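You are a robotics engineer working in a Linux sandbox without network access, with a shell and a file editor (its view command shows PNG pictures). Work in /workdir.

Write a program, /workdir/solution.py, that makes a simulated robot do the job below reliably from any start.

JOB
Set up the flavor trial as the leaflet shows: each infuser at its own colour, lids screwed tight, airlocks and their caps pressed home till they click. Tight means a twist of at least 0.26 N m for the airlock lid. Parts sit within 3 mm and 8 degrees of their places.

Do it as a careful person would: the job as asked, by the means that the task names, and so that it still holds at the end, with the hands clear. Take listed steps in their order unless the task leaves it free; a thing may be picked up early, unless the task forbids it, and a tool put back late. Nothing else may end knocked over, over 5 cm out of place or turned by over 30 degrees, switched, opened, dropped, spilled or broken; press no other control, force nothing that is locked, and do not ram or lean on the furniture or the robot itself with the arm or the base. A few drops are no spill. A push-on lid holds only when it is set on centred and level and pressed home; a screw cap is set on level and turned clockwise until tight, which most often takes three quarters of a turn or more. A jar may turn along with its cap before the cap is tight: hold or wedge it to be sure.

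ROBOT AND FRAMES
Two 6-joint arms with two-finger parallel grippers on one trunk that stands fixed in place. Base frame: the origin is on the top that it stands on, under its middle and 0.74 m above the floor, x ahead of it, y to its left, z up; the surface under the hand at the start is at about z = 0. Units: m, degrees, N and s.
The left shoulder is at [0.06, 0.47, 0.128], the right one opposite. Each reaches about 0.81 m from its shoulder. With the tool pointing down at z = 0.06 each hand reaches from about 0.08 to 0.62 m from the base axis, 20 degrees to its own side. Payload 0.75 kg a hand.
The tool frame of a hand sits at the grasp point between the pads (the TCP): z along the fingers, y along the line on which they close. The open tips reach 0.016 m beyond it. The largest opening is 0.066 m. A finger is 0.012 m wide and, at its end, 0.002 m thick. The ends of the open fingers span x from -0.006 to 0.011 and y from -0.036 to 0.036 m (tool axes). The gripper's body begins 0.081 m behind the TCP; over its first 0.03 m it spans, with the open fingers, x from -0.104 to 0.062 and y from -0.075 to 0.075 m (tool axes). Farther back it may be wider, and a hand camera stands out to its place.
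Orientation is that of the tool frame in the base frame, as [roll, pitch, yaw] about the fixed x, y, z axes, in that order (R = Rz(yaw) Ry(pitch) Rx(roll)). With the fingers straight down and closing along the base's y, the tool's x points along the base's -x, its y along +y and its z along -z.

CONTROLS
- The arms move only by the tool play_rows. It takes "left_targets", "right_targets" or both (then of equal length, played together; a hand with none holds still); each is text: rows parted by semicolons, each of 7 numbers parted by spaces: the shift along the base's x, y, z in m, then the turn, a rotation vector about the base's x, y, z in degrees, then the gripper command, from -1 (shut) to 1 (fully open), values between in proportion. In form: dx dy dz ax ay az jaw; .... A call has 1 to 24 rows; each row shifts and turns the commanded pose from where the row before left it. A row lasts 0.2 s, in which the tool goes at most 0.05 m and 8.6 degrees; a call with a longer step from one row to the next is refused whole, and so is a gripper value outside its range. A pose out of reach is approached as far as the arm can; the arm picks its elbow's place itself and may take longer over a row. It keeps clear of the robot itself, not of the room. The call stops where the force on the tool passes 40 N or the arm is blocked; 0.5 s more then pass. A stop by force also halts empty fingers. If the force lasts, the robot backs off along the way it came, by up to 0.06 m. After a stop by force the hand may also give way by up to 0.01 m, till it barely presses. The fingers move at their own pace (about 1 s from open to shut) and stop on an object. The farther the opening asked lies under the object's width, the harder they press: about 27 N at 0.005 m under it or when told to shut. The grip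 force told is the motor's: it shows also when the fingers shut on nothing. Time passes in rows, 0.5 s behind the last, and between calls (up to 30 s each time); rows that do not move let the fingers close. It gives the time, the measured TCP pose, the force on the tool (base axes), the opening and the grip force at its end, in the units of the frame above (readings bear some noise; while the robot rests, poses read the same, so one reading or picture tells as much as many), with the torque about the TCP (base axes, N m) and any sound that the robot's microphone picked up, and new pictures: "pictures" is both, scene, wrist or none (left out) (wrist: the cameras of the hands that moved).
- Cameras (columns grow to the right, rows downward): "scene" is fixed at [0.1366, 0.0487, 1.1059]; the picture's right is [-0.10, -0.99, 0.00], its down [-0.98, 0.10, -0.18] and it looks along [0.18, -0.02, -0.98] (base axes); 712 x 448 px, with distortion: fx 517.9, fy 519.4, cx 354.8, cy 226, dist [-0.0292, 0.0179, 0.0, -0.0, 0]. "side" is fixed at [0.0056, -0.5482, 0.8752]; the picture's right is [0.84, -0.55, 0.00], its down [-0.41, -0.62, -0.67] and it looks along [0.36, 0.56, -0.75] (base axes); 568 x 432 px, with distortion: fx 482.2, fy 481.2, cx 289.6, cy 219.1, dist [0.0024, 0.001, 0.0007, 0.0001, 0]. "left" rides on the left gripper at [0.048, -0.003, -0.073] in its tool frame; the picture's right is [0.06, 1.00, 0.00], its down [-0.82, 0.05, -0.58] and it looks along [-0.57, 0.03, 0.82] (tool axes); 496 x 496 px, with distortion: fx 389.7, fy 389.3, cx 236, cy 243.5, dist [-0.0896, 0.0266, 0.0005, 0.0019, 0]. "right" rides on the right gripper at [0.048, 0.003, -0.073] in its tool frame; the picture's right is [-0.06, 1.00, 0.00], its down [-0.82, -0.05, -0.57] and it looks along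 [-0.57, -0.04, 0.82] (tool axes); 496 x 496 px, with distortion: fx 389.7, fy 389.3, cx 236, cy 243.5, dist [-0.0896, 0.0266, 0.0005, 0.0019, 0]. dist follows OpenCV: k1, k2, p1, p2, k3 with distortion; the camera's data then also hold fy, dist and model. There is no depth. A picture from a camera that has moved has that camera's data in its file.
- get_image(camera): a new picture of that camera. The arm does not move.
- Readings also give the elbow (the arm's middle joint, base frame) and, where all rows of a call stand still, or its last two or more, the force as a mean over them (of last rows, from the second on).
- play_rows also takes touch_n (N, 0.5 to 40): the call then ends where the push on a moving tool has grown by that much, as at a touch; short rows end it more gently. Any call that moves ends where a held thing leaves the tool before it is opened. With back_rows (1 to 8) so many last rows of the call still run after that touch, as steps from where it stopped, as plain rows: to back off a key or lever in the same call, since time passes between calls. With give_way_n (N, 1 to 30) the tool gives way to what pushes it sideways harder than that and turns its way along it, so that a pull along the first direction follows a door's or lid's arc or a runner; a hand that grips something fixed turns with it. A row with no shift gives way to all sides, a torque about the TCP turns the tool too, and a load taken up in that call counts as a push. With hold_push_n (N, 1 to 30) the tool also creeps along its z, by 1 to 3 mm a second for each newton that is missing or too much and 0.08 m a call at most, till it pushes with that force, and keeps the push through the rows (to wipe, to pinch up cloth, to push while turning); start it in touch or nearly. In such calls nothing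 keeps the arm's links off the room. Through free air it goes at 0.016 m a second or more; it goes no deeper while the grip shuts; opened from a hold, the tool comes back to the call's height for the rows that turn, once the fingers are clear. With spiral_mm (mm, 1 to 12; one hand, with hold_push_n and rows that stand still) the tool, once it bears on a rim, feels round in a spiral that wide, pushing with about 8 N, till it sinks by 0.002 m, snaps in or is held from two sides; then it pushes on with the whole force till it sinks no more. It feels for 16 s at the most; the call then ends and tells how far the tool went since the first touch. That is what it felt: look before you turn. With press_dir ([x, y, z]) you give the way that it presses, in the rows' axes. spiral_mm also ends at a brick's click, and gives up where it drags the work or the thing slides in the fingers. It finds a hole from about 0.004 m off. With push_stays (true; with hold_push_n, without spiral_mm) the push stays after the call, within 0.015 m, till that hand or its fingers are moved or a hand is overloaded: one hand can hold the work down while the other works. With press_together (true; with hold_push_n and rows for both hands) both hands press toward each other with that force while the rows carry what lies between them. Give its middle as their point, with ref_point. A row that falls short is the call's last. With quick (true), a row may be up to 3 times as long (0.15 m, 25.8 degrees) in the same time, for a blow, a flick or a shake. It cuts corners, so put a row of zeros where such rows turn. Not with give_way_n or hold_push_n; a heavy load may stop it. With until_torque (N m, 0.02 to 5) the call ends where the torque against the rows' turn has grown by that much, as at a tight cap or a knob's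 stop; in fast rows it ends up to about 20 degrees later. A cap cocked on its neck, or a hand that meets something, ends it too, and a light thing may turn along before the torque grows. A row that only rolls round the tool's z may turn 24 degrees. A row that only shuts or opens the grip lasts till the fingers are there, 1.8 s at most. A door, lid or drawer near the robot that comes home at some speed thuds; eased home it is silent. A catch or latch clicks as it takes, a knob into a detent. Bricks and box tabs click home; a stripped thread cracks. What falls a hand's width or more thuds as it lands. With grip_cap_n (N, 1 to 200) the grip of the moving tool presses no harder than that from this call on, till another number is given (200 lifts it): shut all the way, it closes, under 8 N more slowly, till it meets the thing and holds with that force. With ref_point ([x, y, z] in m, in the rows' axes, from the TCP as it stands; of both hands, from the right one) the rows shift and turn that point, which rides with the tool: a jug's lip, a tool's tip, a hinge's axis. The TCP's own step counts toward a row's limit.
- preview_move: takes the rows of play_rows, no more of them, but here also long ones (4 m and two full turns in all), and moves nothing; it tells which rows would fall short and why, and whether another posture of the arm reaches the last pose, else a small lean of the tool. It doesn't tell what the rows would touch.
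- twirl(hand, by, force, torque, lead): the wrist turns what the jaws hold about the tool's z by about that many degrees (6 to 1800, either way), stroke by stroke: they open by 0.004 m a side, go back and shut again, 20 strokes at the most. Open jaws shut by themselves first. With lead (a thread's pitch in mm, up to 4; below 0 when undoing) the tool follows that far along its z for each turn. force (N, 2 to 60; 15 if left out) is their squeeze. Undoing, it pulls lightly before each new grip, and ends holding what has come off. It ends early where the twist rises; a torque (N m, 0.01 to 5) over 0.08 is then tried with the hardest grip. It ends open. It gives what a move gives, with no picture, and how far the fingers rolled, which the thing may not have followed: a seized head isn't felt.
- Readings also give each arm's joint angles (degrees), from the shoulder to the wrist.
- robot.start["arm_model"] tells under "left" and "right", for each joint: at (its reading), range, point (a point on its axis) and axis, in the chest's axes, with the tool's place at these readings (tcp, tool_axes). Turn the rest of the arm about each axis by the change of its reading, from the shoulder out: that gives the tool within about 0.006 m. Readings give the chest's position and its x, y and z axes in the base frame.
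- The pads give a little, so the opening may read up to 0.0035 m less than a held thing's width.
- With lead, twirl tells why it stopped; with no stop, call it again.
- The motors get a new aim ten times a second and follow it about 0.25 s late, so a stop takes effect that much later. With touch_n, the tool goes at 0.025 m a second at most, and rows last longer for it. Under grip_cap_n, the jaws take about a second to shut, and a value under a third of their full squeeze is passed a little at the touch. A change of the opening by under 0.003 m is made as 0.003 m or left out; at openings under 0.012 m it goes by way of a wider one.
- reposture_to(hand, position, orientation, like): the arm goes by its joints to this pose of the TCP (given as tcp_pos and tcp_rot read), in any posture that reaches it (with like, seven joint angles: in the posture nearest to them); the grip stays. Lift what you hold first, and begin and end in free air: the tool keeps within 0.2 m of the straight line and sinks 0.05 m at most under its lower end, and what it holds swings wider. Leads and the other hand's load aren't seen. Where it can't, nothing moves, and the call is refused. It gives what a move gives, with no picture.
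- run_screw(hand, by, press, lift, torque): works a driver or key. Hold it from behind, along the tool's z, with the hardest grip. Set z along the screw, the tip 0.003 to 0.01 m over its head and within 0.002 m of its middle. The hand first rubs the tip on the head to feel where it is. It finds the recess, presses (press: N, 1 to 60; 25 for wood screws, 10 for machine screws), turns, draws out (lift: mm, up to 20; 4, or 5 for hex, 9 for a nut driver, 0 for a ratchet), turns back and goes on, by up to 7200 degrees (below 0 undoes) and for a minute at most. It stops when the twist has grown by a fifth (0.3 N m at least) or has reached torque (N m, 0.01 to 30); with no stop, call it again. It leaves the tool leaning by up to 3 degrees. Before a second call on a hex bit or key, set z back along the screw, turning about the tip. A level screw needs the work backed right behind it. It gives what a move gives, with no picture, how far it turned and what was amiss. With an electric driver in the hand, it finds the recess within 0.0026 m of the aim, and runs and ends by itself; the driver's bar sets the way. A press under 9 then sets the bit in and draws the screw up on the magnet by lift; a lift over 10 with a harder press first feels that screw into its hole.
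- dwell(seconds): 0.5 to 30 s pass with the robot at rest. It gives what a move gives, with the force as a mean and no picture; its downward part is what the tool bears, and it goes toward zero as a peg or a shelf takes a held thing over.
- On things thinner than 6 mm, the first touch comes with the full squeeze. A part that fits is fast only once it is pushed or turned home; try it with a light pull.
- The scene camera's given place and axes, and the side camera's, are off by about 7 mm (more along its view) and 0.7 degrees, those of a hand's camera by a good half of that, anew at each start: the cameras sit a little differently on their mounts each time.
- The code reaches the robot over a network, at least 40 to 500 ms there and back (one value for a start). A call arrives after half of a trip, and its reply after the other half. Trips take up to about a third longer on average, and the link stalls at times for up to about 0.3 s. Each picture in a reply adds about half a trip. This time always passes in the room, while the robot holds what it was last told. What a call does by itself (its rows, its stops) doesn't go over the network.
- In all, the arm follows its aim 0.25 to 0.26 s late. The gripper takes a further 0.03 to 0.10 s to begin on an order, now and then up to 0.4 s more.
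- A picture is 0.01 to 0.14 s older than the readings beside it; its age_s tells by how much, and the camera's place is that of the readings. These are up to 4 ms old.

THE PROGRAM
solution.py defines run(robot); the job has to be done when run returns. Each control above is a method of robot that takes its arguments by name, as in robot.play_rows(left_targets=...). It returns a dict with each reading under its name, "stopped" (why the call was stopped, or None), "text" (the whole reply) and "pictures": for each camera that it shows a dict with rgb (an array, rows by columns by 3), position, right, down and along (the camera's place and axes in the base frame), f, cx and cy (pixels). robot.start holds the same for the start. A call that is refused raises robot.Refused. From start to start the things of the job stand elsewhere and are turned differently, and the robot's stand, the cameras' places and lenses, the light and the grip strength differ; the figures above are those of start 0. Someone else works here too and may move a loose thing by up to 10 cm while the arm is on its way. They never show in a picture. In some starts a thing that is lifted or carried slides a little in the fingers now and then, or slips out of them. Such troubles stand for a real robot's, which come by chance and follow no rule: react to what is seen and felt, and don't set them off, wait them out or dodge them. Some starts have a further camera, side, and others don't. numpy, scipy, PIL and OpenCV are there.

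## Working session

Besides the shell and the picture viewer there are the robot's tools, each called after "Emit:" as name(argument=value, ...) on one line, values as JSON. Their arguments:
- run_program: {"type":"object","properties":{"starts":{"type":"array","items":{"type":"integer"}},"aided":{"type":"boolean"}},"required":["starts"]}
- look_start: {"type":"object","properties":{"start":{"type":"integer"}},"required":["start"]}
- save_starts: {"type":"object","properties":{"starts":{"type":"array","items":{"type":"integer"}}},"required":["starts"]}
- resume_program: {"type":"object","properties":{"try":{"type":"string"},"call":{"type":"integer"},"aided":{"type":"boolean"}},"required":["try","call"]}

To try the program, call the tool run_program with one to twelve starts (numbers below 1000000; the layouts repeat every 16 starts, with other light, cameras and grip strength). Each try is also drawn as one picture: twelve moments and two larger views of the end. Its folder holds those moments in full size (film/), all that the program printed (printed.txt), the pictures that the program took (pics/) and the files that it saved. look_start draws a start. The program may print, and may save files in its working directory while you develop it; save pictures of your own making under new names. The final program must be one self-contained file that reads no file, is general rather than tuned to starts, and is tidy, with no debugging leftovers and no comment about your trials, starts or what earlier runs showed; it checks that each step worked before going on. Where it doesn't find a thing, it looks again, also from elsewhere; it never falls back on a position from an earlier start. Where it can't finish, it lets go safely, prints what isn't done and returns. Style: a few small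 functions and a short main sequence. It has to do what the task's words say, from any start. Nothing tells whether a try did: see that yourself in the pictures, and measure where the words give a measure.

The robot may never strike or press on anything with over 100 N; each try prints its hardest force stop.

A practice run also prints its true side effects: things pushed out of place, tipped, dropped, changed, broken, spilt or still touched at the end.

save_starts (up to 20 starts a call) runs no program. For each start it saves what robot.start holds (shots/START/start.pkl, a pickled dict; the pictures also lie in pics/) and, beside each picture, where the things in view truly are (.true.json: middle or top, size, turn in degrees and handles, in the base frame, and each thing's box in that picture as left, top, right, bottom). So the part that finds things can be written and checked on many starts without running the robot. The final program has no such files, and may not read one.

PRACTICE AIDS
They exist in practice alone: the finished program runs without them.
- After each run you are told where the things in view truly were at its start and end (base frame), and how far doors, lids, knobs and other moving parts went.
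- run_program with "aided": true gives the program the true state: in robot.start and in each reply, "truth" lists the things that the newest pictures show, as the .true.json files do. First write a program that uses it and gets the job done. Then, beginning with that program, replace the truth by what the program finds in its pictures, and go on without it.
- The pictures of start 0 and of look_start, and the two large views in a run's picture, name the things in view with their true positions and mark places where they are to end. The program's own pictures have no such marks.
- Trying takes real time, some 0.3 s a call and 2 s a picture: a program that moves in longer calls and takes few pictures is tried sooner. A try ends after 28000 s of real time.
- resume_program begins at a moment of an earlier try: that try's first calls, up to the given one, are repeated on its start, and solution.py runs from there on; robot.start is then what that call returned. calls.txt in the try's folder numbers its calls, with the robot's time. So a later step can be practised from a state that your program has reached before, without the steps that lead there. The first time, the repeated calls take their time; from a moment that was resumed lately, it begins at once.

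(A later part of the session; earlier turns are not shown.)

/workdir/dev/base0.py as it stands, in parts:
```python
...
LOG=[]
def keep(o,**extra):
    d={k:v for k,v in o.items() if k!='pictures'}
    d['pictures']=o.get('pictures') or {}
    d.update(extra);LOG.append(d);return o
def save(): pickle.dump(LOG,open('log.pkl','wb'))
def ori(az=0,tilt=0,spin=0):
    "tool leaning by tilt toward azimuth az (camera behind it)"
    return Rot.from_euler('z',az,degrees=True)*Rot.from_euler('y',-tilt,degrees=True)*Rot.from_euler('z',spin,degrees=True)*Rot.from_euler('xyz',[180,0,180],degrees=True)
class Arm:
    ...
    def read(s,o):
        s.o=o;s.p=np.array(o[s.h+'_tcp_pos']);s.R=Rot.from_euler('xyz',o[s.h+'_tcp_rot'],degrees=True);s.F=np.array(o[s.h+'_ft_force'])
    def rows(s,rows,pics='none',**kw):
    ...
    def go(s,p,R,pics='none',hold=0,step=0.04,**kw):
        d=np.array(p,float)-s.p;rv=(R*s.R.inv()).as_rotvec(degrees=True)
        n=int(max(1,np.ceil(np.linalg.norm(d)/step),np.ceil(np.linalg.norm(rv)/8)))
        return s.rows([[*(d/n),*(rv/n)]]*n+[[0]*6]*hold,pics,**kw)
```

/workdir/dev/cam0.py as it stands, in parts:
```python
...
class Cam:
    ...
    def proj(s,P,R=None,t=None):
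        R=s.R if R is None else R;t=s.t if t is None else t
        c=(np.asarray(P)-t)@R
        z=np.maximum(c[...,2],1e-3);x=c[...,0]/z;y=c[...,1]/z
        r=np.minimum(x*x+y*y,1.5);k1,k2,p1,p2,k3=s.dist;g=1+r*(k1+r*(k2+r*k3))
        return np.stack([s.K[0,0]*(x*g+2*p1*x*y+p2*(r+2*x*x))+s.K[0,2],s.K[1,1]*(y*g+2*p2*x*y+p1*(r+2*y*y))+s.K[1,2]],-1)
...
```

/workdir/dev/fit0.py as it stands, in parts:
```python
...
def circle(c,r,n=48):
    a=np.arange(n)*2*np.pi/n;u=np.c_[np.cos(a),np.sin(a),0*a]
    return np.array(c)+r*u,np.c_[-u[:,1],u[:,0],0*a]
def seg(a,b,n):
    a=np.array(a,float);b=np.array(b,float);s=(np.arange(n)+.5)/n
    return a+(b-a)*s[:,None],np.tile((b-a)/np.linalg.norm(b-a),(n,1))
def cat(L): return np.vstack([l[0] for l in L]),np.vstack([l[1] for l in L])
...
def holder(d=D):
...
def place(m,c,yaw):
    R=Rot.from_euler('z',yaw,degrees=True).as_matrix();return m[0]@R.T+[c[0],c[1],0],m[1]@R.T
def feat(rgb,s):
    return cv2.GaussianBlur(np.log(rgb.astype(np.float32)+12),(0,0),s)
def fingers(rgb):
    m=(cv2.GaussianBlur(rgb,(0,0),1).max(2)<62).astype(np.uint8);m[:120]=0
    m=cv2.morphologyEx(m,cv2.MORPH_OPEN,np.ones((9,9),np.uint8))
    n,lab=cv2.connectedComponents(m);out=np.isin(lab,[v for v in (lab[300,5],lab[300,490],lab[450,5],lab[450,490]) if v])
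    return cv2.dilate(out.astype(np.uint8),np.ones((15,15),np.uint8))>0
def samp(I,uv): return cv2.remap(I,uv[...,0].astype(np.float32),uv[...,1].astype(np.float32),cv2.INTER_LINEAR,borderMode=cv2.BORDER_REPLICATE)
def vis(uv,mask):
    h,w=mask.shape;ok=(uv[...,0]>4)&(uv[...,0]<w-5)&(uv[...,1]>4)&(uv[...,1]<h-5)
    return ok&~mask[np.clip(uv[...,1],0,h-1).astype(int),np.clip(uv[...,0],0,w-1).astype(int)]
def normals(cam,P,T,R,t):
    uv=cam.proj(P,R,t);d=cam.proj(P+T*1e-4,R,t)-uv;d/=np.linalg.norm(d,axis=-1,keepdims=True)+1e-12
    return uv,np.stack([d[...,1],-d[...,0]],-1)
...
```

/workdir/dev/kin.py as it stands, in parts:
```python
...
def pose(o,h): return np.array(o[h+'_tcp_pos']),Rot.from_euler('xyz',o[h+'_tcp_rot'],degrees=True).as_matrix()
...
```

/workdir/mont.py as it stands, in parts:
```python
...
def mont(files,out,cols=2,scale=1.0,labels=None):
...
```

View /workdir/v/a.png

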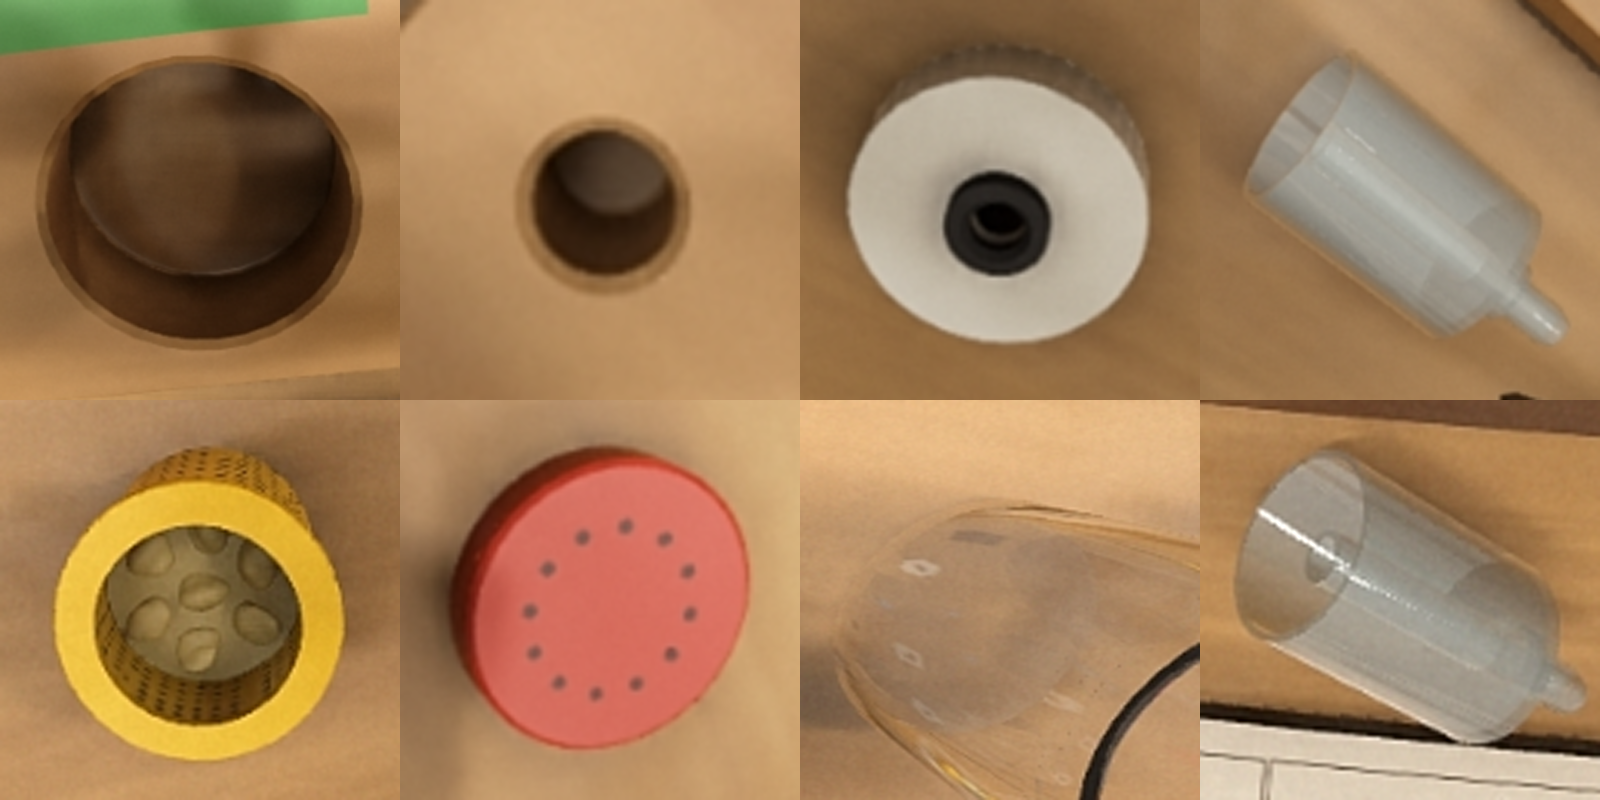

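```bash
cd /workdir; cat > t5.py <<'E'
import sys;sys.path.insert(0,'dev')
from fit0 import *;from kin import *;from mont import *
import pickle
np.set_printoptions(suppress=True,precision=2,linewidth=200)
run='runs/005_start12'
L=pickle.load(open(run+'/log.pkl','rb'));out=pickle.load(open(run+'/poses.pkl','rb'))
truth=L[0]['truth']
names='u0 du v r zc ut rt t0 t1 tw W dt yaw infr infri lidz lidr capz capr jarr'.split()
g=np.array([-0.1175,0.095,0.003,0.0272,0.0325,0.140,0.0073,-0.0395,-0.0285,0.030,0.042,0,0,0.0232,0.017,0.018,0.028,0.012,0.02,0.0235])
def model(g):
    d=dict(zip(names,g));z=0.034;M=[]
    for k in range(3):
        u=d['u0']+k*d['du'];M.append(circle([u,d['v'],d['zc']],d['r'],72));u+=d['dt']
        a,b,t0,t1=u-d['tw'],u+d['tw'],d['t0'],d['t1']
        M+=[seg([a,t0,z],[b,t0,z],12),seg([a,t1,z],[b,t1,z],12),seg([a,t0,z],[a,t1,z],5),seg([b,t0,z],[b,t1,z],5)]
    M.append(circle([d['ut'],d['v'],d['zc']],d['rt'],24))
    l,w=0.165,d['W']
    M+=[seg([-l,w,z],[l,w,z],40),seg([-l,-w,z],[-l,w,z],15),seg([l,-w,z],[l,w,z],15)]
    A=[place(cat(M),truth[0]['centre'],truth[0]['yaw']+d['yaw']*100)]
    for t in truth:
        k=t['name'].split()[-1];c=t['centre'][:2]
        if k=='infuser':A+=[circle([*c,0.047],d['infr']),circle([*c,0.047],d['infri'])]
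        if k=='lid':A+=[circle([*c,d['lidz']],d['lidr'])]
        if k=='cap':A+=[circle([*c,d['capz']],d['capr'])]
    return cat(A)
V=[]
for i,R,t,inf in out:
    l=L[i];c=Cam(l['pictures'][l['hand']]);V.append([i,c,R,t,fingers(c.rgb),feat(c.rgb,0.8)])
import fit0
for reach in (8,6,5,4,3,3,3,2,2,2):
    P,T=model(g);dP=[(model(g+1e-6*e)[0]-P)/1e-6 for e in np.eye(len(g))]
    H=np.eye(len(g))/.003**2;b=np.zeros(len(g));S=[]
    for v in V:
        i,c,R,t,mask,I=v
        uv,n=normals(c,P,T,R,t)
        s=np.arange(-reach-1,reach+1.01,0.5);pr=samp(I,uv[:,None]+n[:,None]*s[None,:,None])
        gg=np.linalg.norm(pr[:,2:]-pr[:,:-2],axis=-1);s=s[1:-1];k=gg[:,1:-1].argmax(1)+1;ii=np.arange(len(k))
        a_,b_,c_=gg[ii,k-1],gg[ii,k],gg[ii,k+1];d=s[k]+.5*np.clip(.5*(a_-c_)/np.minimum(a_-2*b_+c_,-1e-9),-1,1)
        ok=vis(uv,mask)&(b_>0.03)&(b_>=a_)&(b_>=c_)&(((P-t)@R)[:,2]>0.05)&(np.linalg.norm(P-t,axis=1)<0.45)
        J=np.zeros((len(P),6))
        for k in range(6):
            e=np.zeros(6);e[k]=1e-6
            J[:,k]=((c.proj(P,Rot.from_rotvec(e[3:]).as_matrix()@R,t+e[:3])-uv)*n).sum(1)/1e-6
        G=np.array([((c.proj(P+x*1e-6,R,t)-uv)*n).sum(1)/1e-6 for x in dP]).T
        W=ok/(1+(d/(reach*.3))**2)
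        A=np.linalg.inv(J.T@(J*W[:,None])+np.diag([1/.01**2]*3+[1/.1**2]*3));B=J.T@(G*W[:,None]);r=J.T@(W*d)
        H+=G.T@(G*W[:,None])-B.T@A@B;b+=G.T@(W*d)-B.T@A@r;S.append((A,B,r,ok.sum(),np.median(abs(d[ok]))))
    x=np.linalg.solve(H,b);g=g+x
    for v,(A,B,r,_,_) in zip(V,S):
        y=A@(r-B@x);v[3]=v[3]+y[:3];v[2]=Rot.from_rotvec(y[3:]).as_matrix()@v[2]
print({n:round(v*1000,2) for n,v in zip(names,g)})
res=[]
for v,s in zip(V,S):
    i,c,R,t=v[:4];l=L[i];h=l['hand']
    p,Rt=pose(l,h);dR=R@c.R.T;dp=t+dR@(p-c.t)-p
    print(i,h[0],np.degrees(qof(l,h)).round(),'dp',(Rt.T@dp*1000).round(1),'tool',(Rt.T@Rot.from_matrix(dR).as_rotvec(degrees=True)).round(1),s[3],round(s[4],2),np.degrees(np.sqrt(np.diag(s[0])[3:])).max().round(2))
    res.append((i,R,t,s[0]))
pickle.dump(res,open(run+'/poses2.pkl','wb'))
E
time python3 t5.py
```

```text
{'u0': np.float64(-118.43), 'du': np.float64(95.3), 'v': np.float64(4.25), 'r': np.float64(27.03), 'zc': np.float64(32.36), 'ut': np.float64(139.34), 'rt': np.float64(7.27), 't0': np.float64(-41.64), 't1': np.float64(-27.79), 'tw': np.float64(30.13), 'W': np.float64(41.55), 'dt': np.float64(-0.04), 'yaw': np.float64(3.62), 'infr': np.float64(23.93), 'infri': np.float64(17.18), 'lidz': np.float64(16.76), 'lidr': np.float64(28.35), 'capz': np.float64(10.74), 'capr': np.float64(21.12), 'jarr': np.float64(23.5)}
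3 l [ 37. -23. 124.   0.  79.  36.] dp [ 7.9 -1.8 -1. ] tool [ 3.   1.2 -0.4] 288 0.28 0.16
4 l [ 34.   1. 101.   0.  79.  14.] dp [ 3.2 -1.1 -1. ] tool [ 3.5  0.5 -0.6] 144 0.14 0.45
6 l [54.  8. 91.  0. 81.  4.] dp [ 4.3 -2.1 -0.3] tool [ 3.  -0.2 -0.4] 236 0.18 0.48
7 l [55.  8. 91. -1. 82. 55.] dp [7.1 2.5 0. ] tool [ 2.4  2.1 -0.4] 154 0.29 0.49
8 l [ 55.   8.  91.  -1.  82. 115.] dp [ 3.8  4.2 -0.4] tool [-1.8  3.1 -0.3] 271 0.18 0.38
9 l [ 54.   9.  90.   0.  85. -45.] dp [-0.1 -2.7 -0.6] tool [ 2.1 -2.6 -0.2] 419 0.19 0.1
10 l [62. 17. 78. -1. 85.  1.] dp [ 3.8 -1.1 -0.2] tool [ 3.2 -0.1 -0.2] 406 0.15 0.25
11 l [62.  6. 97. -1. 58.  3.] dp [ 4.6  0.6 -1.2] tool [ 2.2 -0.1 -1.6] 299 0.12 0.25
12 l [62. 23. 69.  0. 98.  2.] dp [ 3.7 -1.5  0.4] tool [ 3.3 -0.1  0.6] 429 0.15 0.17
13 l [68.  6. 98.  0. 76.  7.] dp [ 4.9 -2.3  1. ] tool [ 3.   0.1 -0.6] 362 0.18 0.1
14 l [69.  5. 98. -1. 77. 69.] dp [6.8 3.6 1.1] tool [ 1.2  2.8 -0.4] 179 0.17 0.24
15 l [60. 22. 89. -0. 70. 60.] dp [ 4.4  3.5 -0.1] tool [ 1.5  2.6 -1.1] 121 0.19 0.24
16 l [ 59.  16. 100.   2.  50.  -3.] dp [ 4.6  2.9 -0.8] tool [ 2.  -0.5 -2.1] 267 0.2 0.17
17 l [59.  9. 86.  0. 70. -1.] dp [ 3.7 -1.  -1.4] tool [ 2.6 -0.3 -0.9] 262 0.13 0.37
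18 l [ 72. -14. 108.   0.  85.   2.] dp [ 4.  -5.9 -0.1] tool [ 3. -0. -0.] 275 0.19 0.19
19 l [ 50. -13.  96.  -0.  97.  -0.] dp [ 3.7 -5.8  0.6] tool [ 3.1 -0.6  0.7] 303 0.12 0.36
20 l [  1. -32. 114.  -0.  97.   1.] dp [ 3.6 -2.9 -1.1] tool [ 3.9 -1.1  0.8] 173 0.09 0.34
21 r [ 37. -24. 124.  -0.  79.  37.] dp [4.9 7.2 5.6] tool [-3.1  1.6  0.7] 52 0.06 0.63
24 r [54.  9. 91. -0. 81.  4.] dp [3.9 8.6 3.1] tool [-2.9 -0.7  0.8] 205 0.19 0.44
25 r [55.  8. 91. -1. 82. 55.] dp [6.1 6.2 3.7] tool [-2.5  2.   0.8] 221 0.19 0.32
26 r [ 55.   8.  91.  -2.  82. 115.] dp [5.  2.3 3.2] tool [0.4 3.5 0.7] 122 0.14 0.53
27 r [ 54.   9.  89.   0.  85. -45.] dp [1.  8.3 3.6] tool [-1.3 -2.8  0.7] 407 0.17 0.27
28 r [62. 17. 78. -1. 85.  1.] dp [3.1 8.2 1.9] tool [-3.  -0.7  0.7] 390 0.19 0.2
29 r [62.  5. 98. -1. 58.  2.] dp [2.1 7.2 1.5] tool [-2.2 -0.7  2. ] 284 0.19 0.21
30 r [62. 24. 68.  0. 98.  2.] dp [ 1.6  4.8 -0.1] tool [-4.5  0.4 -0.1] 415 0.33 0.15
31 r [68.  6. 98.  0. 76.  7.] dp [3.9 9.8 2.5] tool [-2.9 -0.7  1. ] 398 0.23 0.08
32 r [69.  6. 99. -2. 77. 69.] dp [6.8 5.9 1.8] tool [-2.1  2.7  1. ] 163 0.21 0.27
33 r [60. 22. 88.  0. 70. 60.] dp [6.3 7.1 2.8] tool [-2.2  2.   1.3] 147 0.19 0.25
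34 r [ 59.  16. 101.   2.  50.  -3.] dp [2.1 7.6 2.4] tool [-1.9 -1.1  2.1] 295 0.26 0.14
35 r [59.  9. 86.  0. 70. -1.] dp [2.1 7.2 1.3] tool [-2.5 -0.8  1.5] 267 0.19 0.32
36 r [ 72. -14. 108.  -0.  85.   2.] dp [ 3.1 10.9  3.5] tool [-2.7 -1.   0.8] 333 0.19 0.12
37 r [ 49. -13.  96.   0.  97.  -1.] dp [4.4 9.7 4.6] tool [-2.6 -0.9  0.3] 257 0.13 0.15
real	0m1.691s
user	0m1.754s
sys	0m0.149s
```

```bash
cd /workdir; cat > t6.py <<'E'
import sys;sys.path.insert(0,'dev')
from fit0 import *;from kin import *
import pickle
from scipy.optimize import least_squares
np.set_printoptions(suppress=True,precision=2,linewidth=200)
run=sys.argv[1]
L=pickle.load(open(run+'/log.pkl','rb'));res=pickle.load(open(run+'/poses2.pkl','rb'))
for h in ('left','right'):
    k=Kin(L[0]['arm_model'][h],np.array([0,0,0.128]));Dt=[]
    for i,R,t,A in res:
        l=L[i]
        if l['hand']!=h:continue
        c=Cam(l['pictures'][h]);p,Rt=pose(l,h);q=k.ik(p,Rt,qof(l,h))
        _,_,J,Pj=k.fk(q,True)
        # gravity torque from point masses
        pts=[(2,(Pj[1]+Pj[2])/2,0.8),(3,(Pj[2]+Pj[4])/2,0.7),(6,(Pj[4]+p)/2,0.9)]
        tau=np.array([sum(np.cross(x-Pj[j],[0,0,-9.81*m])@J[3:,j] for n,x,m in pts if j<n) for j in range(6)])
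        Dt.append((i,q,Rt.T@(c.t-p),Rt.T@c.R,R,t,np.linalg.cholesky(np.linalg.inv(A*0.3+np.diag([.0004**2]*3+[.001**2]*3))).T,tau))
    def f(x,show=False,use=None):
        o=[]
        for i,q,ct,cR,R,t,W,tau in Dt:
            p,Rt=k.fk(q+x[:6]+x[12:18]*tau)
            tt=p+Rt@(ct+x[6:9]);RR=Rt@Rot.from_rotvec(x[9:12]).as_matrix()@cR
            e=np.r_[t-tt,Rot.from_matrix(R@RR.T).as_rotvec()]
            if show:
                dR=R@RR.T;print(i,(t+dR@(p-tt)-p)*1000,np.degrees(e[3:]),np.linalg.norm(W@e).round(1),tau)
            o.append(W@e)
        return np.r_[np.concatenate(o),x[:6]/0.05,x[6:9]/0.004,x[9:12]/0.007,x[12:18]/sg]
    for sg in (1e-6,0.01):
        r=least_squares(f,np.zeros(18),loss='soft_l1',f_scale=2,x_scale=0.001)
        sd=np.sqrt(np.diag(np.linalg.inv(r.jac.T@r.jac)))
        print(h,r.cost,'off',np.degrees(r.x[:6]),np.degrees(sd[:6]),'cam',r.x[6:9]*1000,np.degrees(r.x[9:12]),'flex',np.degrees(r.x[12:18]))
    f(r.x,True)
E
python3 t6.py runs/005_start12
```

```text
left 129.06958045605404 off [-1.16 -0.39  1.04  3.45 -0.74 -1.35] [0.04 0.05 0.1  0.05 0.12 0.4 ] cam [ 1.8   1.54 -2.6 ] [-0.2  -0.13  0.02] flex [-0.  0. -0.  0. -0.  0.]
left 99.89773221231414 off [-1.17 -1.21  0.95  3.45 -0.69 -1.36] [0.04 0.12 0.5  0.05 0.13 0.4 ] cam [ 1.55  1.49 -1.94] [-0.21 -0.11  0.02] flex [-0.    0.13  0.03 -0.01 -0.03  0.  ]
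3 [-0.12  0.49  0.47] [-0.17 -0.14 -0.07] 3.1 [0.   2.39 3.61 0.   0.   0.  ]
4 [2.02 0.2  0.4 ] [-0.26  0.16  0.09] 5.4 [ 0.    4.89  3.58 -0.   -0.01 -0.  ]
6 [-0.48  0.05  0.04] [ 0.01 -0.23  0.07] 1.4 [ 0.    5.65  3.62  0.   -0.01 -0.  ]
7 [-1.16  0.93 -0.2 ] [-0.55 -0.53  0.03] 3.3 [ 0.    5.6   3.63  0.02 -0.01 -0.  ]
8 [ 1.22 -0.62  0.11] [ 0.1   0.34 -0.  ] 2.4 [ 0.    5.58  3.62  0.02 -0.01 -0.  ]
9 [-0.15 -0.24  0.41] [0.13 0.01 0.02] 2.2 [ 0.    5.63  3.6  -0.01 -0.04  0.  ]
10 [-0.11  0.28  0.54] [0.02 0.02 0.04] 1.6 [ 0.    6.51  3.65  0.02 -0.01 -0.  ]
11 [-0.17 -0.12  0.05] [ 0.11 -0.09  0.03] 1.8 [ 0.    5.61  3.88  0.01  0.29 -0.  ]
12 [-0.86  0.63  0.39] [-0.01 -0.15  0.05] 2.9 [ 0.    6.92  3.53 -0.   -0.14  0.  ]
13 [-0.62  0.15 -1.51] [ 0.11 -0.06 -0.02] 4.2 [ 0.    5.33  3.56 -0.   -0.01  0.  ]
14 [-0.63  0.8  -1.58] [-0.03 -0.12 -0.16] 4.2 [ 0.    5.28  3.56  0.02 -0.01 -0.  ]
15 [0.14 0.55 0.07] [-0.03 -0.08  0.12] 2.4 [ 0.    6.7   3.46  0.    0.   -0.  ]
16 [ 0.98  0.43 -0.52] [-0.02 -0.11  0.13] 3.7 [ 0.    6.27  3.51 -0.02  0.2   0.  ]
17 [-0.57 -0.33  0.66] [ 0.09 -0.11  0.02] 1.9 [ 0.    5.94  3.88 -0.01  0.22 -0.  ]
18 [-1.46 -0.73 -0.65] [ 0.52 -0.01 -0.11] 7.2 [ 0.    3.36  3.69 -0.    0.02  0.  ]
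19 [-1.03 -1.02 -1.19] [ 0.06 -0.11 -0.13] 4.3 [ 0.    3.44  3.65  0.    0.   -0.  ]
20 [0.62 3.28 1.06] [-0.72 -0.34 -0.15] 8.4 [ 0.    1.56  3.65  0.01  0.   -0.  ]
right 120.5598761140135 off [-0.77 -0.96  0.79  2.77 -0.92 -0.26] [0.05 0.07 0.12 0.06 0.13 0.4 ] cam [2.49 4.61 5.65] [-0.01  0.2  -0.05] flex [-0.  0. -0.  0. -0. -0.]
right 117.51414994249393 off [-0.77 -1.25  0.8   2.77 -0.95 -0.27] [0.05 0.14 0.55 0.06 0.14 0.4 ] cam [2.34 4.67 5.69] [-0.01  0.23 -0.04] flex [ 0.    0.04  0.01 -0.01 -0.14 -0.  ]
21 [ 2.57 -2.18 -0.45] [0.14 0.71 0.33] 4.2 [ 0.    2.35  3.62  0.01  0.01 -0.  ]
24 [ 0.27 -0.44 -0.25] [0.03 0.14 0.08] 1.6 [ 0.    5.66  3.62  0.   -0.01 -0.  ]
25 [ 0.71 -0.34 -0.67] [0.   0.2  0.08] 2.5 [ 0.    5.58  3.62  0.02 -0.01 -0.  ]
26 [ 0.98 -0.84  0.07] [0.11 0.36 0.12] 2.6 [ 0.    5.57  3.62  0.03 -0.02 -0.  ]
27 [ 0.49 -0.94 -0.4 ] [ 0.19  0.14 -0.02] 3.8 [ 0.    5.7   3.6  -0.01 -0.04  0.  ]
28 [ 0.42 -0.1   0.57] [ 0.03  0.27 -0.01] 2.6 [ 0.    6.52  3.66  0.01 -0.01 -0.  ]
29 [-0.12  0.15  0.38] [-0.03  0.16 -0.05] 2.1 [ 0.    5.58  3.87  0.01  0.29 -0.  ]
30 [4.68 0.23 2.21] [-0.14  1.93 -0.09] 20.1 [ 0.    6.95  3.53 -0.01 -0.15  0.  ]
31 [-0.57  0.37  0.57] [0.19 0.03 0.09] 3.7 [ 0.    5.3   3.56 -0.   -0.    0.  ]
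32 [0.36 0.48 1.33] [0.13 0.38 0.12] 3.4 [ 0.    5.28  3.55  0.02 -0.02 -0.  ]
33 [-0.99  0.79 -0.75] [-0.09  0.08  0.09] 3.9 [ 0.    6.73  3.47 -0.    0.01  0.  ]
34 [-1.41  0.38 -0.93] [ 0.1  -0.05  0.09] 4.8 [ 0.    6.23  3.51 -0.02  0.21 -0.  ]
35 [ 0.76 -0.22  0.55] [-0.1   0.19 -0.13] 3.0 [ 0.    5.95  3.89 -0.    0.22 -0.  ]
36 [0.12 0.98 0.87] [ 0.09 -0.08 -0.05] 3.6 [ 0.    3.35  3.69  0.    0.02 -0.  ]
37 [ 0.7  -0.82 -0.2 ] [-0.13 -0.01 -0.16] 4.0 [ 0.    3.46  3.65 -0.   -0.01  0.  ]
```

```bash
cd /workdir; cat > dev/e3.py <<'E'
def Ry(a): c,s=np.cos(a),np.sin(a);return np.array([[c,0,s],[0,1,0],[-s,0,c]])
def Rz(a): c,s=np.cos(a),np.sin(a);return np.array([[c,-s,0],[s,c,0],[0,0,1]])
def fk(q,s):
    A=Rz(s*q[0]);B=A@Ry(q[1]+q[2]);R=B@Rz(s*q[3])@Ry(q[4])@Rz(s*q[5])
    return np.array([0.06,-0.47*s,0.128])+A@Ry(q[1])@[0.0595,0,0.3]+B[:,2]*0.3+R[:,2]*0.2,R
def ik(p,R,s):
    w=p-0.2*R[:,2]-[0.06,-0.47*s,0.128];a=np.arctan2(w[1],w[0]);r=np.hypot(w[0],w[1]);d=np.hypot(r,w[2]);l=np.hypot(0.0595,0.3);b=np.arctan2(0.0595,0.3)
    q2=np.arctan2(r,w[2])-np.arccos((l*l+d*d-0.09)/(2*l*d))-b;q3=np.pi-np.arccos((l*l+0.09-d*d)/(0.6*l))+b
    M=(Rz(a)@Ry(q2+q3)).T@R
    return np.array([s*a,q2,q3,s*np.arctan2(M[1,2],M[0,2]),np.arccos(M[2,2]),s*np.arctan2(M[2,1],-M[2,0])])
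def run(robot):
    np.set_printoptions(suppress=True,precision=2,linewidth=200)
    keep(robot.start);rng=np.random.default_rng(0)
    L=Arm(robot,'left');s=-1
    for p,o in (((0.3,0.15,0.2),(-50,15)),((0.33,0.03,0.16),(-50,0)),((0.2,0.3,0.2),(-50,0)),((0.33,-0.04,0.22),(-60,30))):
        L.go(p,ori(*o));L.go(p,ori(*o))
        q=ik(L.p,L.R.as_matrix(),s);q0=ik(L.cp,L.cR.as_matrix(),s)
        for k in range(24):
            qc=q0+np.radians(rng.uniform(-1,1,6)*[1,1.2,1.4,1,1,1])
            pp,RR=fk(qc,s)
            L.rows([[*(pp-L.cp),*(Rot.from_matrix(RR)*L.cR.inv()).as_rotvec(degrees=True)]]+[[0]*6]*(k%2))
    L.go((0.25,0.1,0.08),ori(-50,0));L.jaw=-1;L.rows([[0]*6]*4)
    def show(t):print(t,L.o['t'],L.p*1000,L.F,L.o['stopped'])
    L.go((0.2,0.1,0.05),ori(-50,0));show('pre')
    L.rows([[0,0,-0.01,0,0,0]]*8,touch_n=5);show('touch');print(L.o['text'])
    L.rows([[0]*6]*2);show('still')
    for k in range(5):L.rows([[0,0,-0.003,0,0,0]]);show('push')
    for k in range(12):L.rows([[0,0,0.003,0,0,0]]);show('up')
    L.rows([[0]*6]*10,hold_push_n=20);show('hold');print(L.o['text'])
    L.rows([[0]*6]*2);show('still')
    L.rows([[0,0,0.03,0,0,0]]);show('up30')
    save()
E
cat dev/base0.py dev/e3.py > solution.py
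```

```text
(no output)
```

Emit:
run_program(starts=[14])

```text
start 14: the program ran to its end; ended at 173 s after 129 calls; force stops 0; side effects: none; picture: runs/006_start14/film.png
truly, at the start (base frame, m): jar holder middle [0.341, 0.06, 0.017], turned -92.0 degrees; trial jar middle [0.109, 0.22, 0.048], turned -16.0 degrees; ginger infuser middle [0.434, 0.269, 0.024], turned 5.0 degrees; airlock bell middle [0.13, -0.222, 0.019], turned -30.0 degrees; trial jar middle [0.101, 0.307, 0.048], turned 180.0 degrees; berry infuser middle [0.332, 0.399, 0.024], turned -88.0 degrees; airlock bell middle [0.44, -0.284, 0.019], turned 2.0 degrees; trial jar middle [0.245, 0.26, 0.048], turned -163.0 degrees; mint infuser middle [0.507, 0.436, 0.024], turned -145.0 degrees; airlock bell middle [0.19, -0.225, 0.019], turned 66.0 degrees; stick thermometer middle [0.426, -0.034, 0.067], turned -90.0 degrees; airlock lid middle [0.259, -0.167, 0.011], turned -47.0 degrees; airlock body middle [0.501, -0.006, 0.018], turned -20.0 degrees; airlock cap middle [0.235, 0.179, 0.006], turned 43.0 degrees; airlock lid middle [0.367, -0.161, 0.011], turned -97.0 degrees; airlock body middle [0.523, 0.141, 0.018], turned -33.0 degrees
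truly, at the end (base frame, m): jar holder middle [0.341, 0.06, 0.017], turned -92.0 degrees; trial jar middle [0.109, 0.22, 0.048], turned -16.0 degrees; ginger infuser middle [0.434, 0.269, 0.024], turned 5.0 degrees; airlock bell middle [0.13, -0.222, 0.019], turned -30.0 degrees; trial jar middle [0.101, 0.307, 0.048], turned 180.0 degrees; berry infuser middle [0.332, 0.399, 0.024], turned -88.0 degrees; airlock bell middle [0.44, -0.284, 0.019], turned 2.0 degrees; trial jar middle [0.245, 0.26, 0.048], turned -163.0 degrees; mint infuser middle [0.507, 0.436, 0.024], turned -145.0 degrees; airlock bell middle [0.19, -0.225, 0.019], turned 66.0 degrees; stick thermometer middle [0.426, -0.034, 0.067], turned -90.0 degrees; airlock lid middle [0.259, -0.167, 0.011], turned -47.0 degrees; airlock body middle [0.501, -0.006, 0.018], turned -20.0 degrees; airlock cap middle [0.235, 0.179, 0.006], turned 43.0 degrees; airlock lid middle [0.367, -0.161, 0.011], turned -97.0 degrees; airlock body middle [0.523, 0.141, 0.018], turned -33.0 degrees
]
right_tcp_rot: [-179.8, -1.1, 179.8]
right_ft_force: [0.2, 0.4, 0.5]
right_moment: [0.02, 0.0, 0.02]
right_grip_width: 0.0661
right_gripper_force: 0.1
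right_joint angles: [0.2, -3.8, 0.0, 99.4, -0.2, 85.4, 0.3]
right_elbow: [0.1001, -0.47, 0.431]
left joints allow a turn about the tool's z of: [190.0, -150.0]
chest position: [0.0, 0.0001, 0.128]
chest axes: [[1.0, 0.0, 0.0], [0.0, 1.0, 0.0], [0.0, 0.0, 1.0]]
stopped in row 6 (left hand): the force on the tool changed by as much as was asked; the commanded pose now lies on the row's line, as far along as the tool got
still 146.8 [198.4 101.9  17. ] [-0.5  0.8  0.8] None
push 148.0 [198.4 101.6  17. ] [0.1 0.6 5.5] None
push 149.3 [198.4 101.6  16.9] [-2.   3.3 10. ] None
push 150.4 [198.4 101.6  16.8] [-0.6  5.1 17.3] None
push 151.6 [198.4 101.6  16.8] [-1.5  5.7 21.3] None
push 152.7 [198.4 101.6  16.8] [-2.2  8.1 28.5] None
up 153.9 [198.4 101.6  16.8] [-1.6  4.3 20.9] None
up 155.0 [198.4 101.6  16.9] [-3.   6.9 15.4] None
up 156.2 [198.4 101.6  16.9] [-1.4  3.2 10.4] None
up 157.4 [198.4 101.6  17. ] [-0.2  2.2  3.2] None
up 158.5 [198.2 102.8  16.9] [-0.6  0.8  0. ] None
up 159.6 [197.7 104.   17. ] [-0.4  2.4 -1.4] None
up 160.8 [196.9 105.5  17.3] [-0.6  1.3 -3.2] None
up 162.0 [196.6 106.7  17.5] [ 0.   1.  -5.6] None
up 163.1 [196.4 106.9  20.8] [ 0.3  0.9 -6.2] None
up 164.4 [196.4 106.8  24.3] [ 1.2  0.2 -5.9] None
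up 165.6 [196.5 106.7  26.6] [-0.7  0.7 -5.1] None
up 166.8 [196.6 106.4  30.5] [ 0.6 -0.1 -5.3] None
hold 169.7 [199.5  98.5  16.7] [-1.7  3.3 20.1] None
t: 169.7
left_tcp_pos: [0.1995, 0.0985, 0.0167]
left_tcp_rot: [-179.6, 1.5, 130.2]
left_ft_force: [-1.7, 3.3, 20.1]
left_mean force: [-1.03, 2.55, 13.61]
left_moment: [0.42, 0.13, -0.01]
left_grip_width: 0.0
left_gripper_force: 22.9
left_joint angles: [69.5, 18.1, 0.0, 108.3, -0.1, 52.0, 19.7]
left_elbow: [0.113, 0.3301, 0.3949]
right_tcp_pos: [0.3945, -0.4696, 0.202]
right_tcp_rot: [-179.8, -1.1, 179.8]
right_ft_force: [0.0, -0.6, 0.5]
right_mean force: [-0.05, 0.02, -0.12]
right_moment: [0.0, -0.01, 0.0]
right_grip_width: 0.0661
right_gripper_force: 0.1
right_joint angles: [0.2, -3.8, 0.0, 99.4, -0.2, 85.4, 0.4]
right_elbow: [0.1001, -0.47, 0.431]
left joints allow a turn about the tool's z of: [190.0, -150.0]
chest position: [0.0, 0.0001, 0.128]
chest axes: [[1.0, 0.0, 0.0001], [0.0, 1.0, 0.0001], [-0.0001, -0.0001, 1.0]]
still 171.2 [199.5  98.6  16.7] [-0.7  3.1 20. ] None
up30 172.3 [197.  105.5  25.5] [ 0.2  0.6 -4.8] None
```

```bash
cd /workdir; cat > t7.py <<'E'
exec(open('dev/base0.py').read());exec(open('dev/e3.py').read())
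np.set_printoptions(suppress=True,precision=2,linewidth=200)
L=pickle.load(open('runs/006_start14/log.pkl','rb'))
def Q(l): return ik(np.array(l['left_tcp_pos']),Rot.from_euler('xyz',l['left_tcp_rot'],degrees=True).as_matrix(),-1)
i=1;
for b in range(4):
    while np.abs(Q(L[i+1])-Q(L[i])).max()>0.06 or np.abs(Q(L[i+2])-Q(L[i+1])).max()>0.06: i+=1
    seg=L[i:i+26];i+=25
    q=np.degrees([Q(l) for l in seg]);qc=np.degrees([ik(l['cp'],l['cR'],-1) for l in seg])
    dq=np.diff(q,axis=0);dl=(qc-q)[1:]
    print('posture',q[5],np.array(seg[5]['left_joint angles']))
    for j in range(6):
        up=dq[:,j]>0.15;dn=dq[:,j]<-0.15
        print(j,'hi %.2f±%.2f lo %.2f±%.2f'%(dl[up,j].mean(),dl[up,j].std(),dl[dn,j].mean(),dl[dn,j].std()),'half',round((dl[up,j].mean()-dl[dn,j].mean())/2,2),up.sum(),dn.sum())
    if b==1:
        for j in (1,2): print(np.c_[dq[:,j],dl[:,j]].T)
print([round(b['t']-a['t'],2) for a,b in zip(L[3:12],L[4:13])])
E
python3 t7.py
```

```text
posture [53.75 -1.43 98.19 -1.62 68.    3.16] [53.8 -1.4  0.  98.2 -1.6 68.   3.2]
0 hi 0.49±0.18 lo -0.04±0.12 half 0.27 7 5
1 hi 0.38±0.15 lo -0.72±0.46 half 0.55 7 6
2 hi -0.14±0.25 lo -1.05±0.25 half 0.46 10 8
3 hi -0.31±0.14 lo -0.58±0.18 half 0.13 9 12
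4 hi 0.03±0.14 lo 0.02±0.21 half 0.0 10 10
5 hi 0.55±0.18 lo 0.21±0.18 half 0.17 10 9
posture [58.92 35.55 52.4  -0.28 93.42  9.6 ] [58.9 35.6  0.  52.3 -0.2 93.5  9.5]
0 hi 0.28±0.15 lo -0.08±0.12 half 0.18 10 8
1 hi -0.16±0.47 lo -1.42±0.11 half 0.63 6 4
2 hi -0.60±0.41 lo -1.40±0.42 half 0.4 11 10
3 hi -0.14±0.13 lo -0.43±0.14 half 0.14 10 10
4 hi 0.52±0.28 lo 0.49±0.25 half 0.01 7 10
5 hi 0.43±0.16 lo -0.28±0.15 half 0.36 9 8
[[ 1.86  0.9  -0.07 -0.3   0.52  0.16 -0.1  -0.44  0.26 -0.35 -0.04 -0.01 -0.06  0.1  -0.23  0.   -0.08  0.73 -0.03  0.04 -0.   -0.01 -0.06 -0.07  0.01]
 [-0.02  0.07 -1.17 -1.44  0.08 -1.2  -0.38 -1.29  0.04 -1.58 -0.34 -0.3  -0.75 -0.65 -1.39 -0.79 -0.09  0.1   0.01 -0.35 -0.33 -1.22 -0.12 -1.08 -0.96]]
[[-3.07 -1.08 -0.37  1.66  0.28 -0.71  0.63 -1.13  0.21  1.01 -0.88  0.35 -1.42  1.94  0.5  -0.03 -1.19  0.3  -0.44 -0.14  1.06 -0.1  -0.36  1.3  -0.01]
 [-1.11 -1.31 -0.84 -0.29 -0.82 -1.33 -1.06 -1.4  -0.44 -0.27 -1.24  0.2  -0.89 -0.46 -1.08 -1.49 -1.74 -0.35 -1.97 -0.65 -0.83 -1.45 -2.22 -1.16 -1.47]]
posture [ 50.49 -26.85 122.75   0.1   84.8    0.18] [ 50.5 -26.8   0.  122.7   0.1  84.8   0.2]
0 hi 0.57±0.19 lo 0.06±0.08 half 0.26 6 7
1 hi 0.37±0.15 lo -0.28±0.13 half 0.33 9 8
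2 hi 0.44±0.32 lo -0.55±0.15 half 0.49 7 5
3 hi -0.12±0.11 lo -0.46±0.09 half 0.17 9 11
4 hi -0.34±0.07 lo -0.40±0.12 half 0.03 8 15
5 hi 0.41±0.26 lo 0.13±0.18 half 0.14 9 8
posture [62.88 25.08 62.78 -1.66 62.68  2.66] [62.9 25.2  0.  62.6 -1.7 62.8  2.6]
0 hi 0.31±0.08 lo -0.09±0.07 half 0.2 12 8
1 hi -0.50±0.47 lo -1.25±0.00 half 0.38 2 1
2 hi -0.47±0.19 lo -0.95±0.26 half 0.24 6 8
3 hi -0.28±0.17 lo -0.46±0.21 half 0.09 9 11
4 hi 0.22±0.25 lo 0.12±0.23 half 0.05 13 11
5 hi 0.50±0.13 lo 0.07±0.15 half 0.21 8 7
[1.3, 1.1, 1.4, 1.2, 1.4, 1.1, 1.4, 1.1, 1.3]
```

```bash
cd /workdir; ls dev runs; cat > dev/e4.py <<'E'
exec_src=None
def Ry(a): c,s=np.cos(a),np.sin(a);return np.array([[c,0,s],[0,1,0],[-s,0,c]])
def Rz(a): c,s=np.cos(a),np.sin(a);return np.array([[c,-s,0],[s,c,0],[0,0,1]])
def fk(q,s):
    A=Rz(s*q[0]);B=A@Ry(q[1]+q[2]);R=B@Rz(s*q[3])@Ry(q[4])@Rz(s*q[5])
    return np.array([0.06,-0.47*s,0.128])+A@Ry(q[1])@[0.0595,0,0.3]+B[:,2]*0.3+R[:,2]*0.2,R
def ik(p,R,s):
    w=p-0.2*R[:,2]-[0.06,-0.47*s,0.128];a=np.arctan2(w[1],w[0]);r=np.hypot(w[0],w[1]);d=np.hypot(r,w[2]);l=np.hypot(0.0595,0.3);b=np.arctan2(0.0595,0.3)
    q2=np.arctan2(r,w[2])-np.arccos((l*l+d*d-0.09)/(2*l*d))-b;q3=np.pi-np.arccos((l*l+0.09-d*d)/(0.6*l))+b
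    M=(Rz(a)@Ry(q2+q3)).T@R
    return np.array([s*a,q2,q3,s*np.arctan2(M[1,2],M[0,2]),np.arccos(M[2,2]),s*np.arctan2(M[2,1],-M[2,0])])
def run(robot):
    np.set_printoptions(suppress=True,precision=2,linewidth=200)
    keep(robot.start);rng=np.random.default_rng(0)
    L=Arm(robot,'left');s=-1
    # slow triangle waves, every joint at once, one reading per small step
    for p,o in (((0.3,0.15,0.2),(-50,15)),((0.33,0.03,0.16),(-50,0)),((0.2,0.3,0.2),(-50,0))):
        L.go(p,ori(*o));L.go(p,ori(*o))
        qc=ik(L.cp,L.cR.as_matrix(),s)
        for k in range(48):
            sg=1 if (k+6)//12%2==0 else -1
            qc=qc+np.radians(np.array([0.12,0.2,-0.2,0.12,0.12,0.15])*sg)
            pp,RR=fk(qc,s)
            L.rows([[*(pp-L.cp),*(Rot.from_matrix(RR)*L.cR.inv()).as_rotvec(degrees=True)]]);LOG[-1]['tag']=p
        for k in range(4): L.rows([[0]*6]);LOG[-1]['tag']=p
    save()
E
cat dev/base0.py dev/e4.py > solution.py
```

```text
dev:
base0.py
cam0.py
e1.py
e2.py
e3.py
fit0.py
kin.py

runs:
002_start1
003_start0
004_start0
005_start12
006_start14
```

Emit:
run_program(starts=[14], aided=true)

```text
start 14: the program ran to its end; ended at 193 s after 162 calls; force stops 0; side effects: none; picture: runs/007_start14/film.png
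truly, at the start (base frame, m): jar holder middle [0.341, 0.06, 0.017], turned -92.0 degrees; trial jar middle [0.109, 0.22, 0.048], turned -16.0 degrees; ginger infuser middle [0.434, 0.269, 0.024], turned 5.0 degrees; airlock bell middle [0.13, -0.222, 0.019], turned -30.0 degrees; trial jar middle [0.101, 0.307, 0.048], turned 180.0 degrees; berry infuser middle [0.332, 0.399, 0.024], turned -88.0 degrees; airlock bell middle [0.44, -0.284, 0.019], turned 2.0 degrees; trial jar middle [0.245, 0.26, 0.048], turned -163.0 degrees; mint infuser middle [0.507, 0.436, 0.024], turned -145.0 degrees; airlock bell middle [0.19, -0.225, 0.019], turned 66.0 degrees; stick thermometer middle [0.426, -0.034, 0.067], turned -90.0 degrees; airlock lid middle [0.259, -0.167, 0.011], turned -47.0 degrees; airlock body middle [0.501, -0.006, 0.018], turned -20.0 degrees; airlock cap middle [0.235, 0.179, 0.006], turned 43.0 degrees; airlock lid middle [0.367, -0.161, 0.011], turned -97.0 degrees; airlock body middle [0.523, 0.141, 0.018], turned -33.0 degrees
truly, at the end (base frame, m): jar holder middle [0.341, 0.06, 0.017], turned -92.0 degrees; trial jar middle [0.109, 0.22, 0.048], turned -16.0 degrees; ginger infuser middle [0.434, 0.269, 0.024], turned 5.0 degrees; airlock bell middle [0.13, -0.222, 0.019], turned -30.0 degrees; trial jar middle [0.101, 0.307, 0.048], turned 180.0 degrees; berry infuser middle [0.332, 0.399, 0.024], turned -88.0 degrees; airlock bell middle [0.44, -0.284, 0.019], turned 2.0 degrees; trial jar middle [0.245, 0.26, 0.048], turned -163.0 degrees; mint infuser middle [0.507, 0.436, 0.024], turned -145.0 degrees; airlock bell middle [0.19, -0.225, 0.019], turned 66.0 degrees; stick thermometer middle [0.426, -0.034, 0.067], turned -90.0 degrees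; airlock lid middle [0.259, -0.167, 0.011], turned -47.0 degrees; airlock body middle [0.501, -0.006, 0.018], turned -20.0 degrees; airlock cap middle [0.235, 0.179, 0.006], turned 43.0 degrees; airlock lid middle [0.367, -0.161, 0.011], turned -97.0 degrees; airlock body middle [0.523, 0.141, 0.018], turned -33.0 degrees
```

```bash
cd /workdir; cat > dev/plot.py <<'E'
import cv2,numpy as np
COL=[(200,0,0),(0,0,220),(0,150,0),(0,140,200),(160,0,160),(90,90,90)]
def plot(series,title='',w=300,h=200):
    im=np.full((h,w,3),255,np.uint8);S=[np.array(s,float) for s in series]
    S=[np.c_[np.arange(len(s)),s] if s.ndim==1 else s for s in S]
    A=np.vstack(S);lo,hi=A.min(0),A.max(0);sp=np.maximum(hi-lo,1e-9)
    for s,c in zip(S,COL*5):
        P=np.c_[8+(s[:,0]-lo[0])/sp[0]*(w-16),h-8-(s[:,1]-lo[1])/sp[1]*(h-30)].round().astype(np.int32)
        cv2.polylines(im,[P],False,c,1,cv2.LINE_AA)
        for p in P:cv2.circle(im,tuple(int(v) for v in p),2,c,-1)
    cv2.putText(im,f'{title} [{lo[1]:.2f},{hi[1]:.2f}]',(4,13),0,0.42,(0,0,0),1);cv2.rectangle(im,(0,0),(w-1,h-1),(0,0,0))
    return im
E
cat > t8.py <<'E'
exec(open('dev/base0.py').read());exec(open('dev/e4.py').read())
import sys;sys.path.insert(0,'dev')
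from plot import plot;from mont import mont
L=pickle.load(open('runs/007_start14/log.pkl','rb'))
def Q(l): return ik(np.array(l['left_tcp_pos']),Rot.from_euler('xyz',l['left_tcp_rot'],degrees=True).as_matrix(),-1)
ims=[]
for tag in dict.fromkeys(l.get('tag') for l in L):
    if tag is None:continue
    seg=[l for l in L if l.get('tag')==tag]
    q=np.degrees([Q(l) for l in seg]);qc=np.degrees([ik(l['cp'],l['cR'],-1) for l in seg])
    for j in range(6): ims.append(plot([qc[:,j]-qc[0,j],q[:,j]-qc[0,j]],f'j{j+1}',260,200))
mont(ims,'v/a.png',6)
E
python3 t8.py
```

```text
(no output)
```

View /workdir/v/a.png

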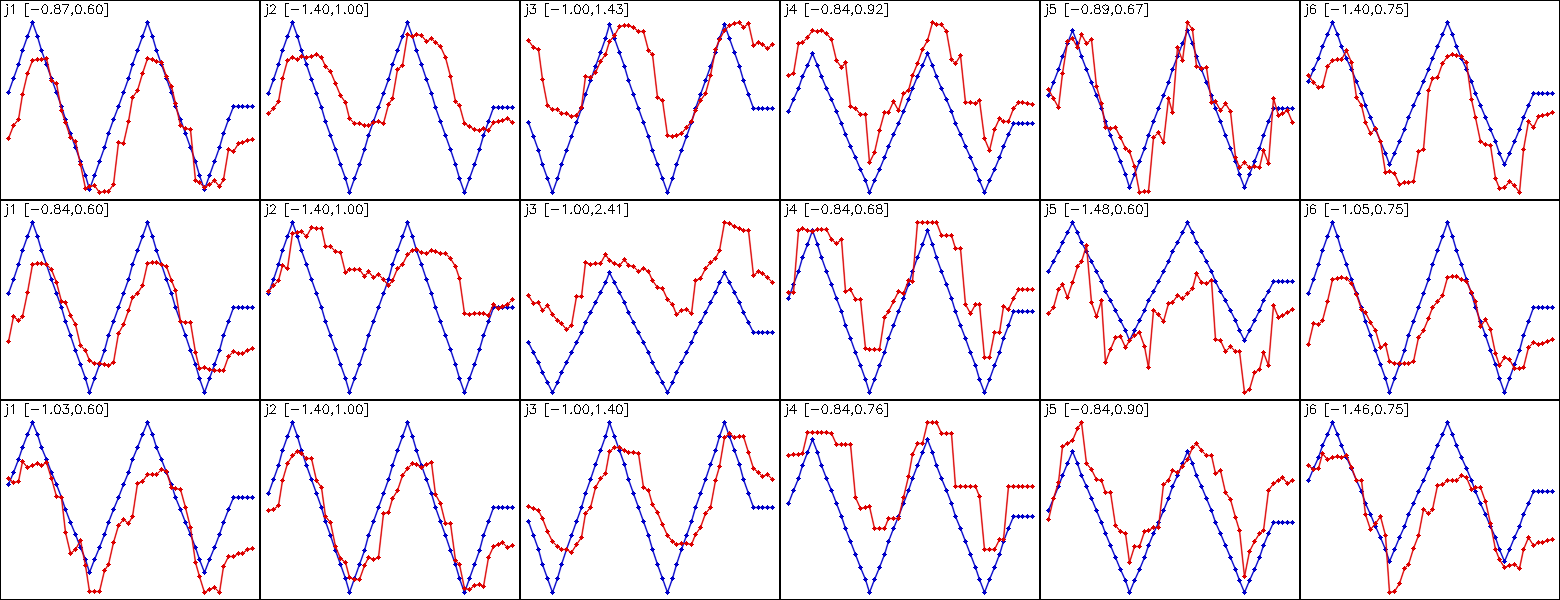

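```bash
cd /workdir
cat > dev/e5.py <<'E'
def run(robot):
    keep(robot.start)
    L=Arm(robot,'left');R=Arm(robot,'right')
    L.go([0.3,0.3,0.3],ori(-45,20));L.go([0.3,0.17,0.33],ori(-90,62))
    R.go([0.3,-0.3,0.25],ori(0,0))
    for sp in (0,90,180):
        R.go([0.3,-0.13,0.2],ori(sp,0));R.go([0.3,-0.13,0.2],ori(sp,0))
        keep(robot.get_image(camera='left'),hand='left',sp=sp)
        if sp<180:
            R.jaw=-1;R.rows([[0]*6]*2);keep(robot.get_image(camera='left'),hand='left',sp=sp);keep(robot.get_image(camera='right'),hand='right');R.jaw=1
    save()
E
cat dev/base0.py dev/e5.py > solution.py
```

```text
(no output)
```

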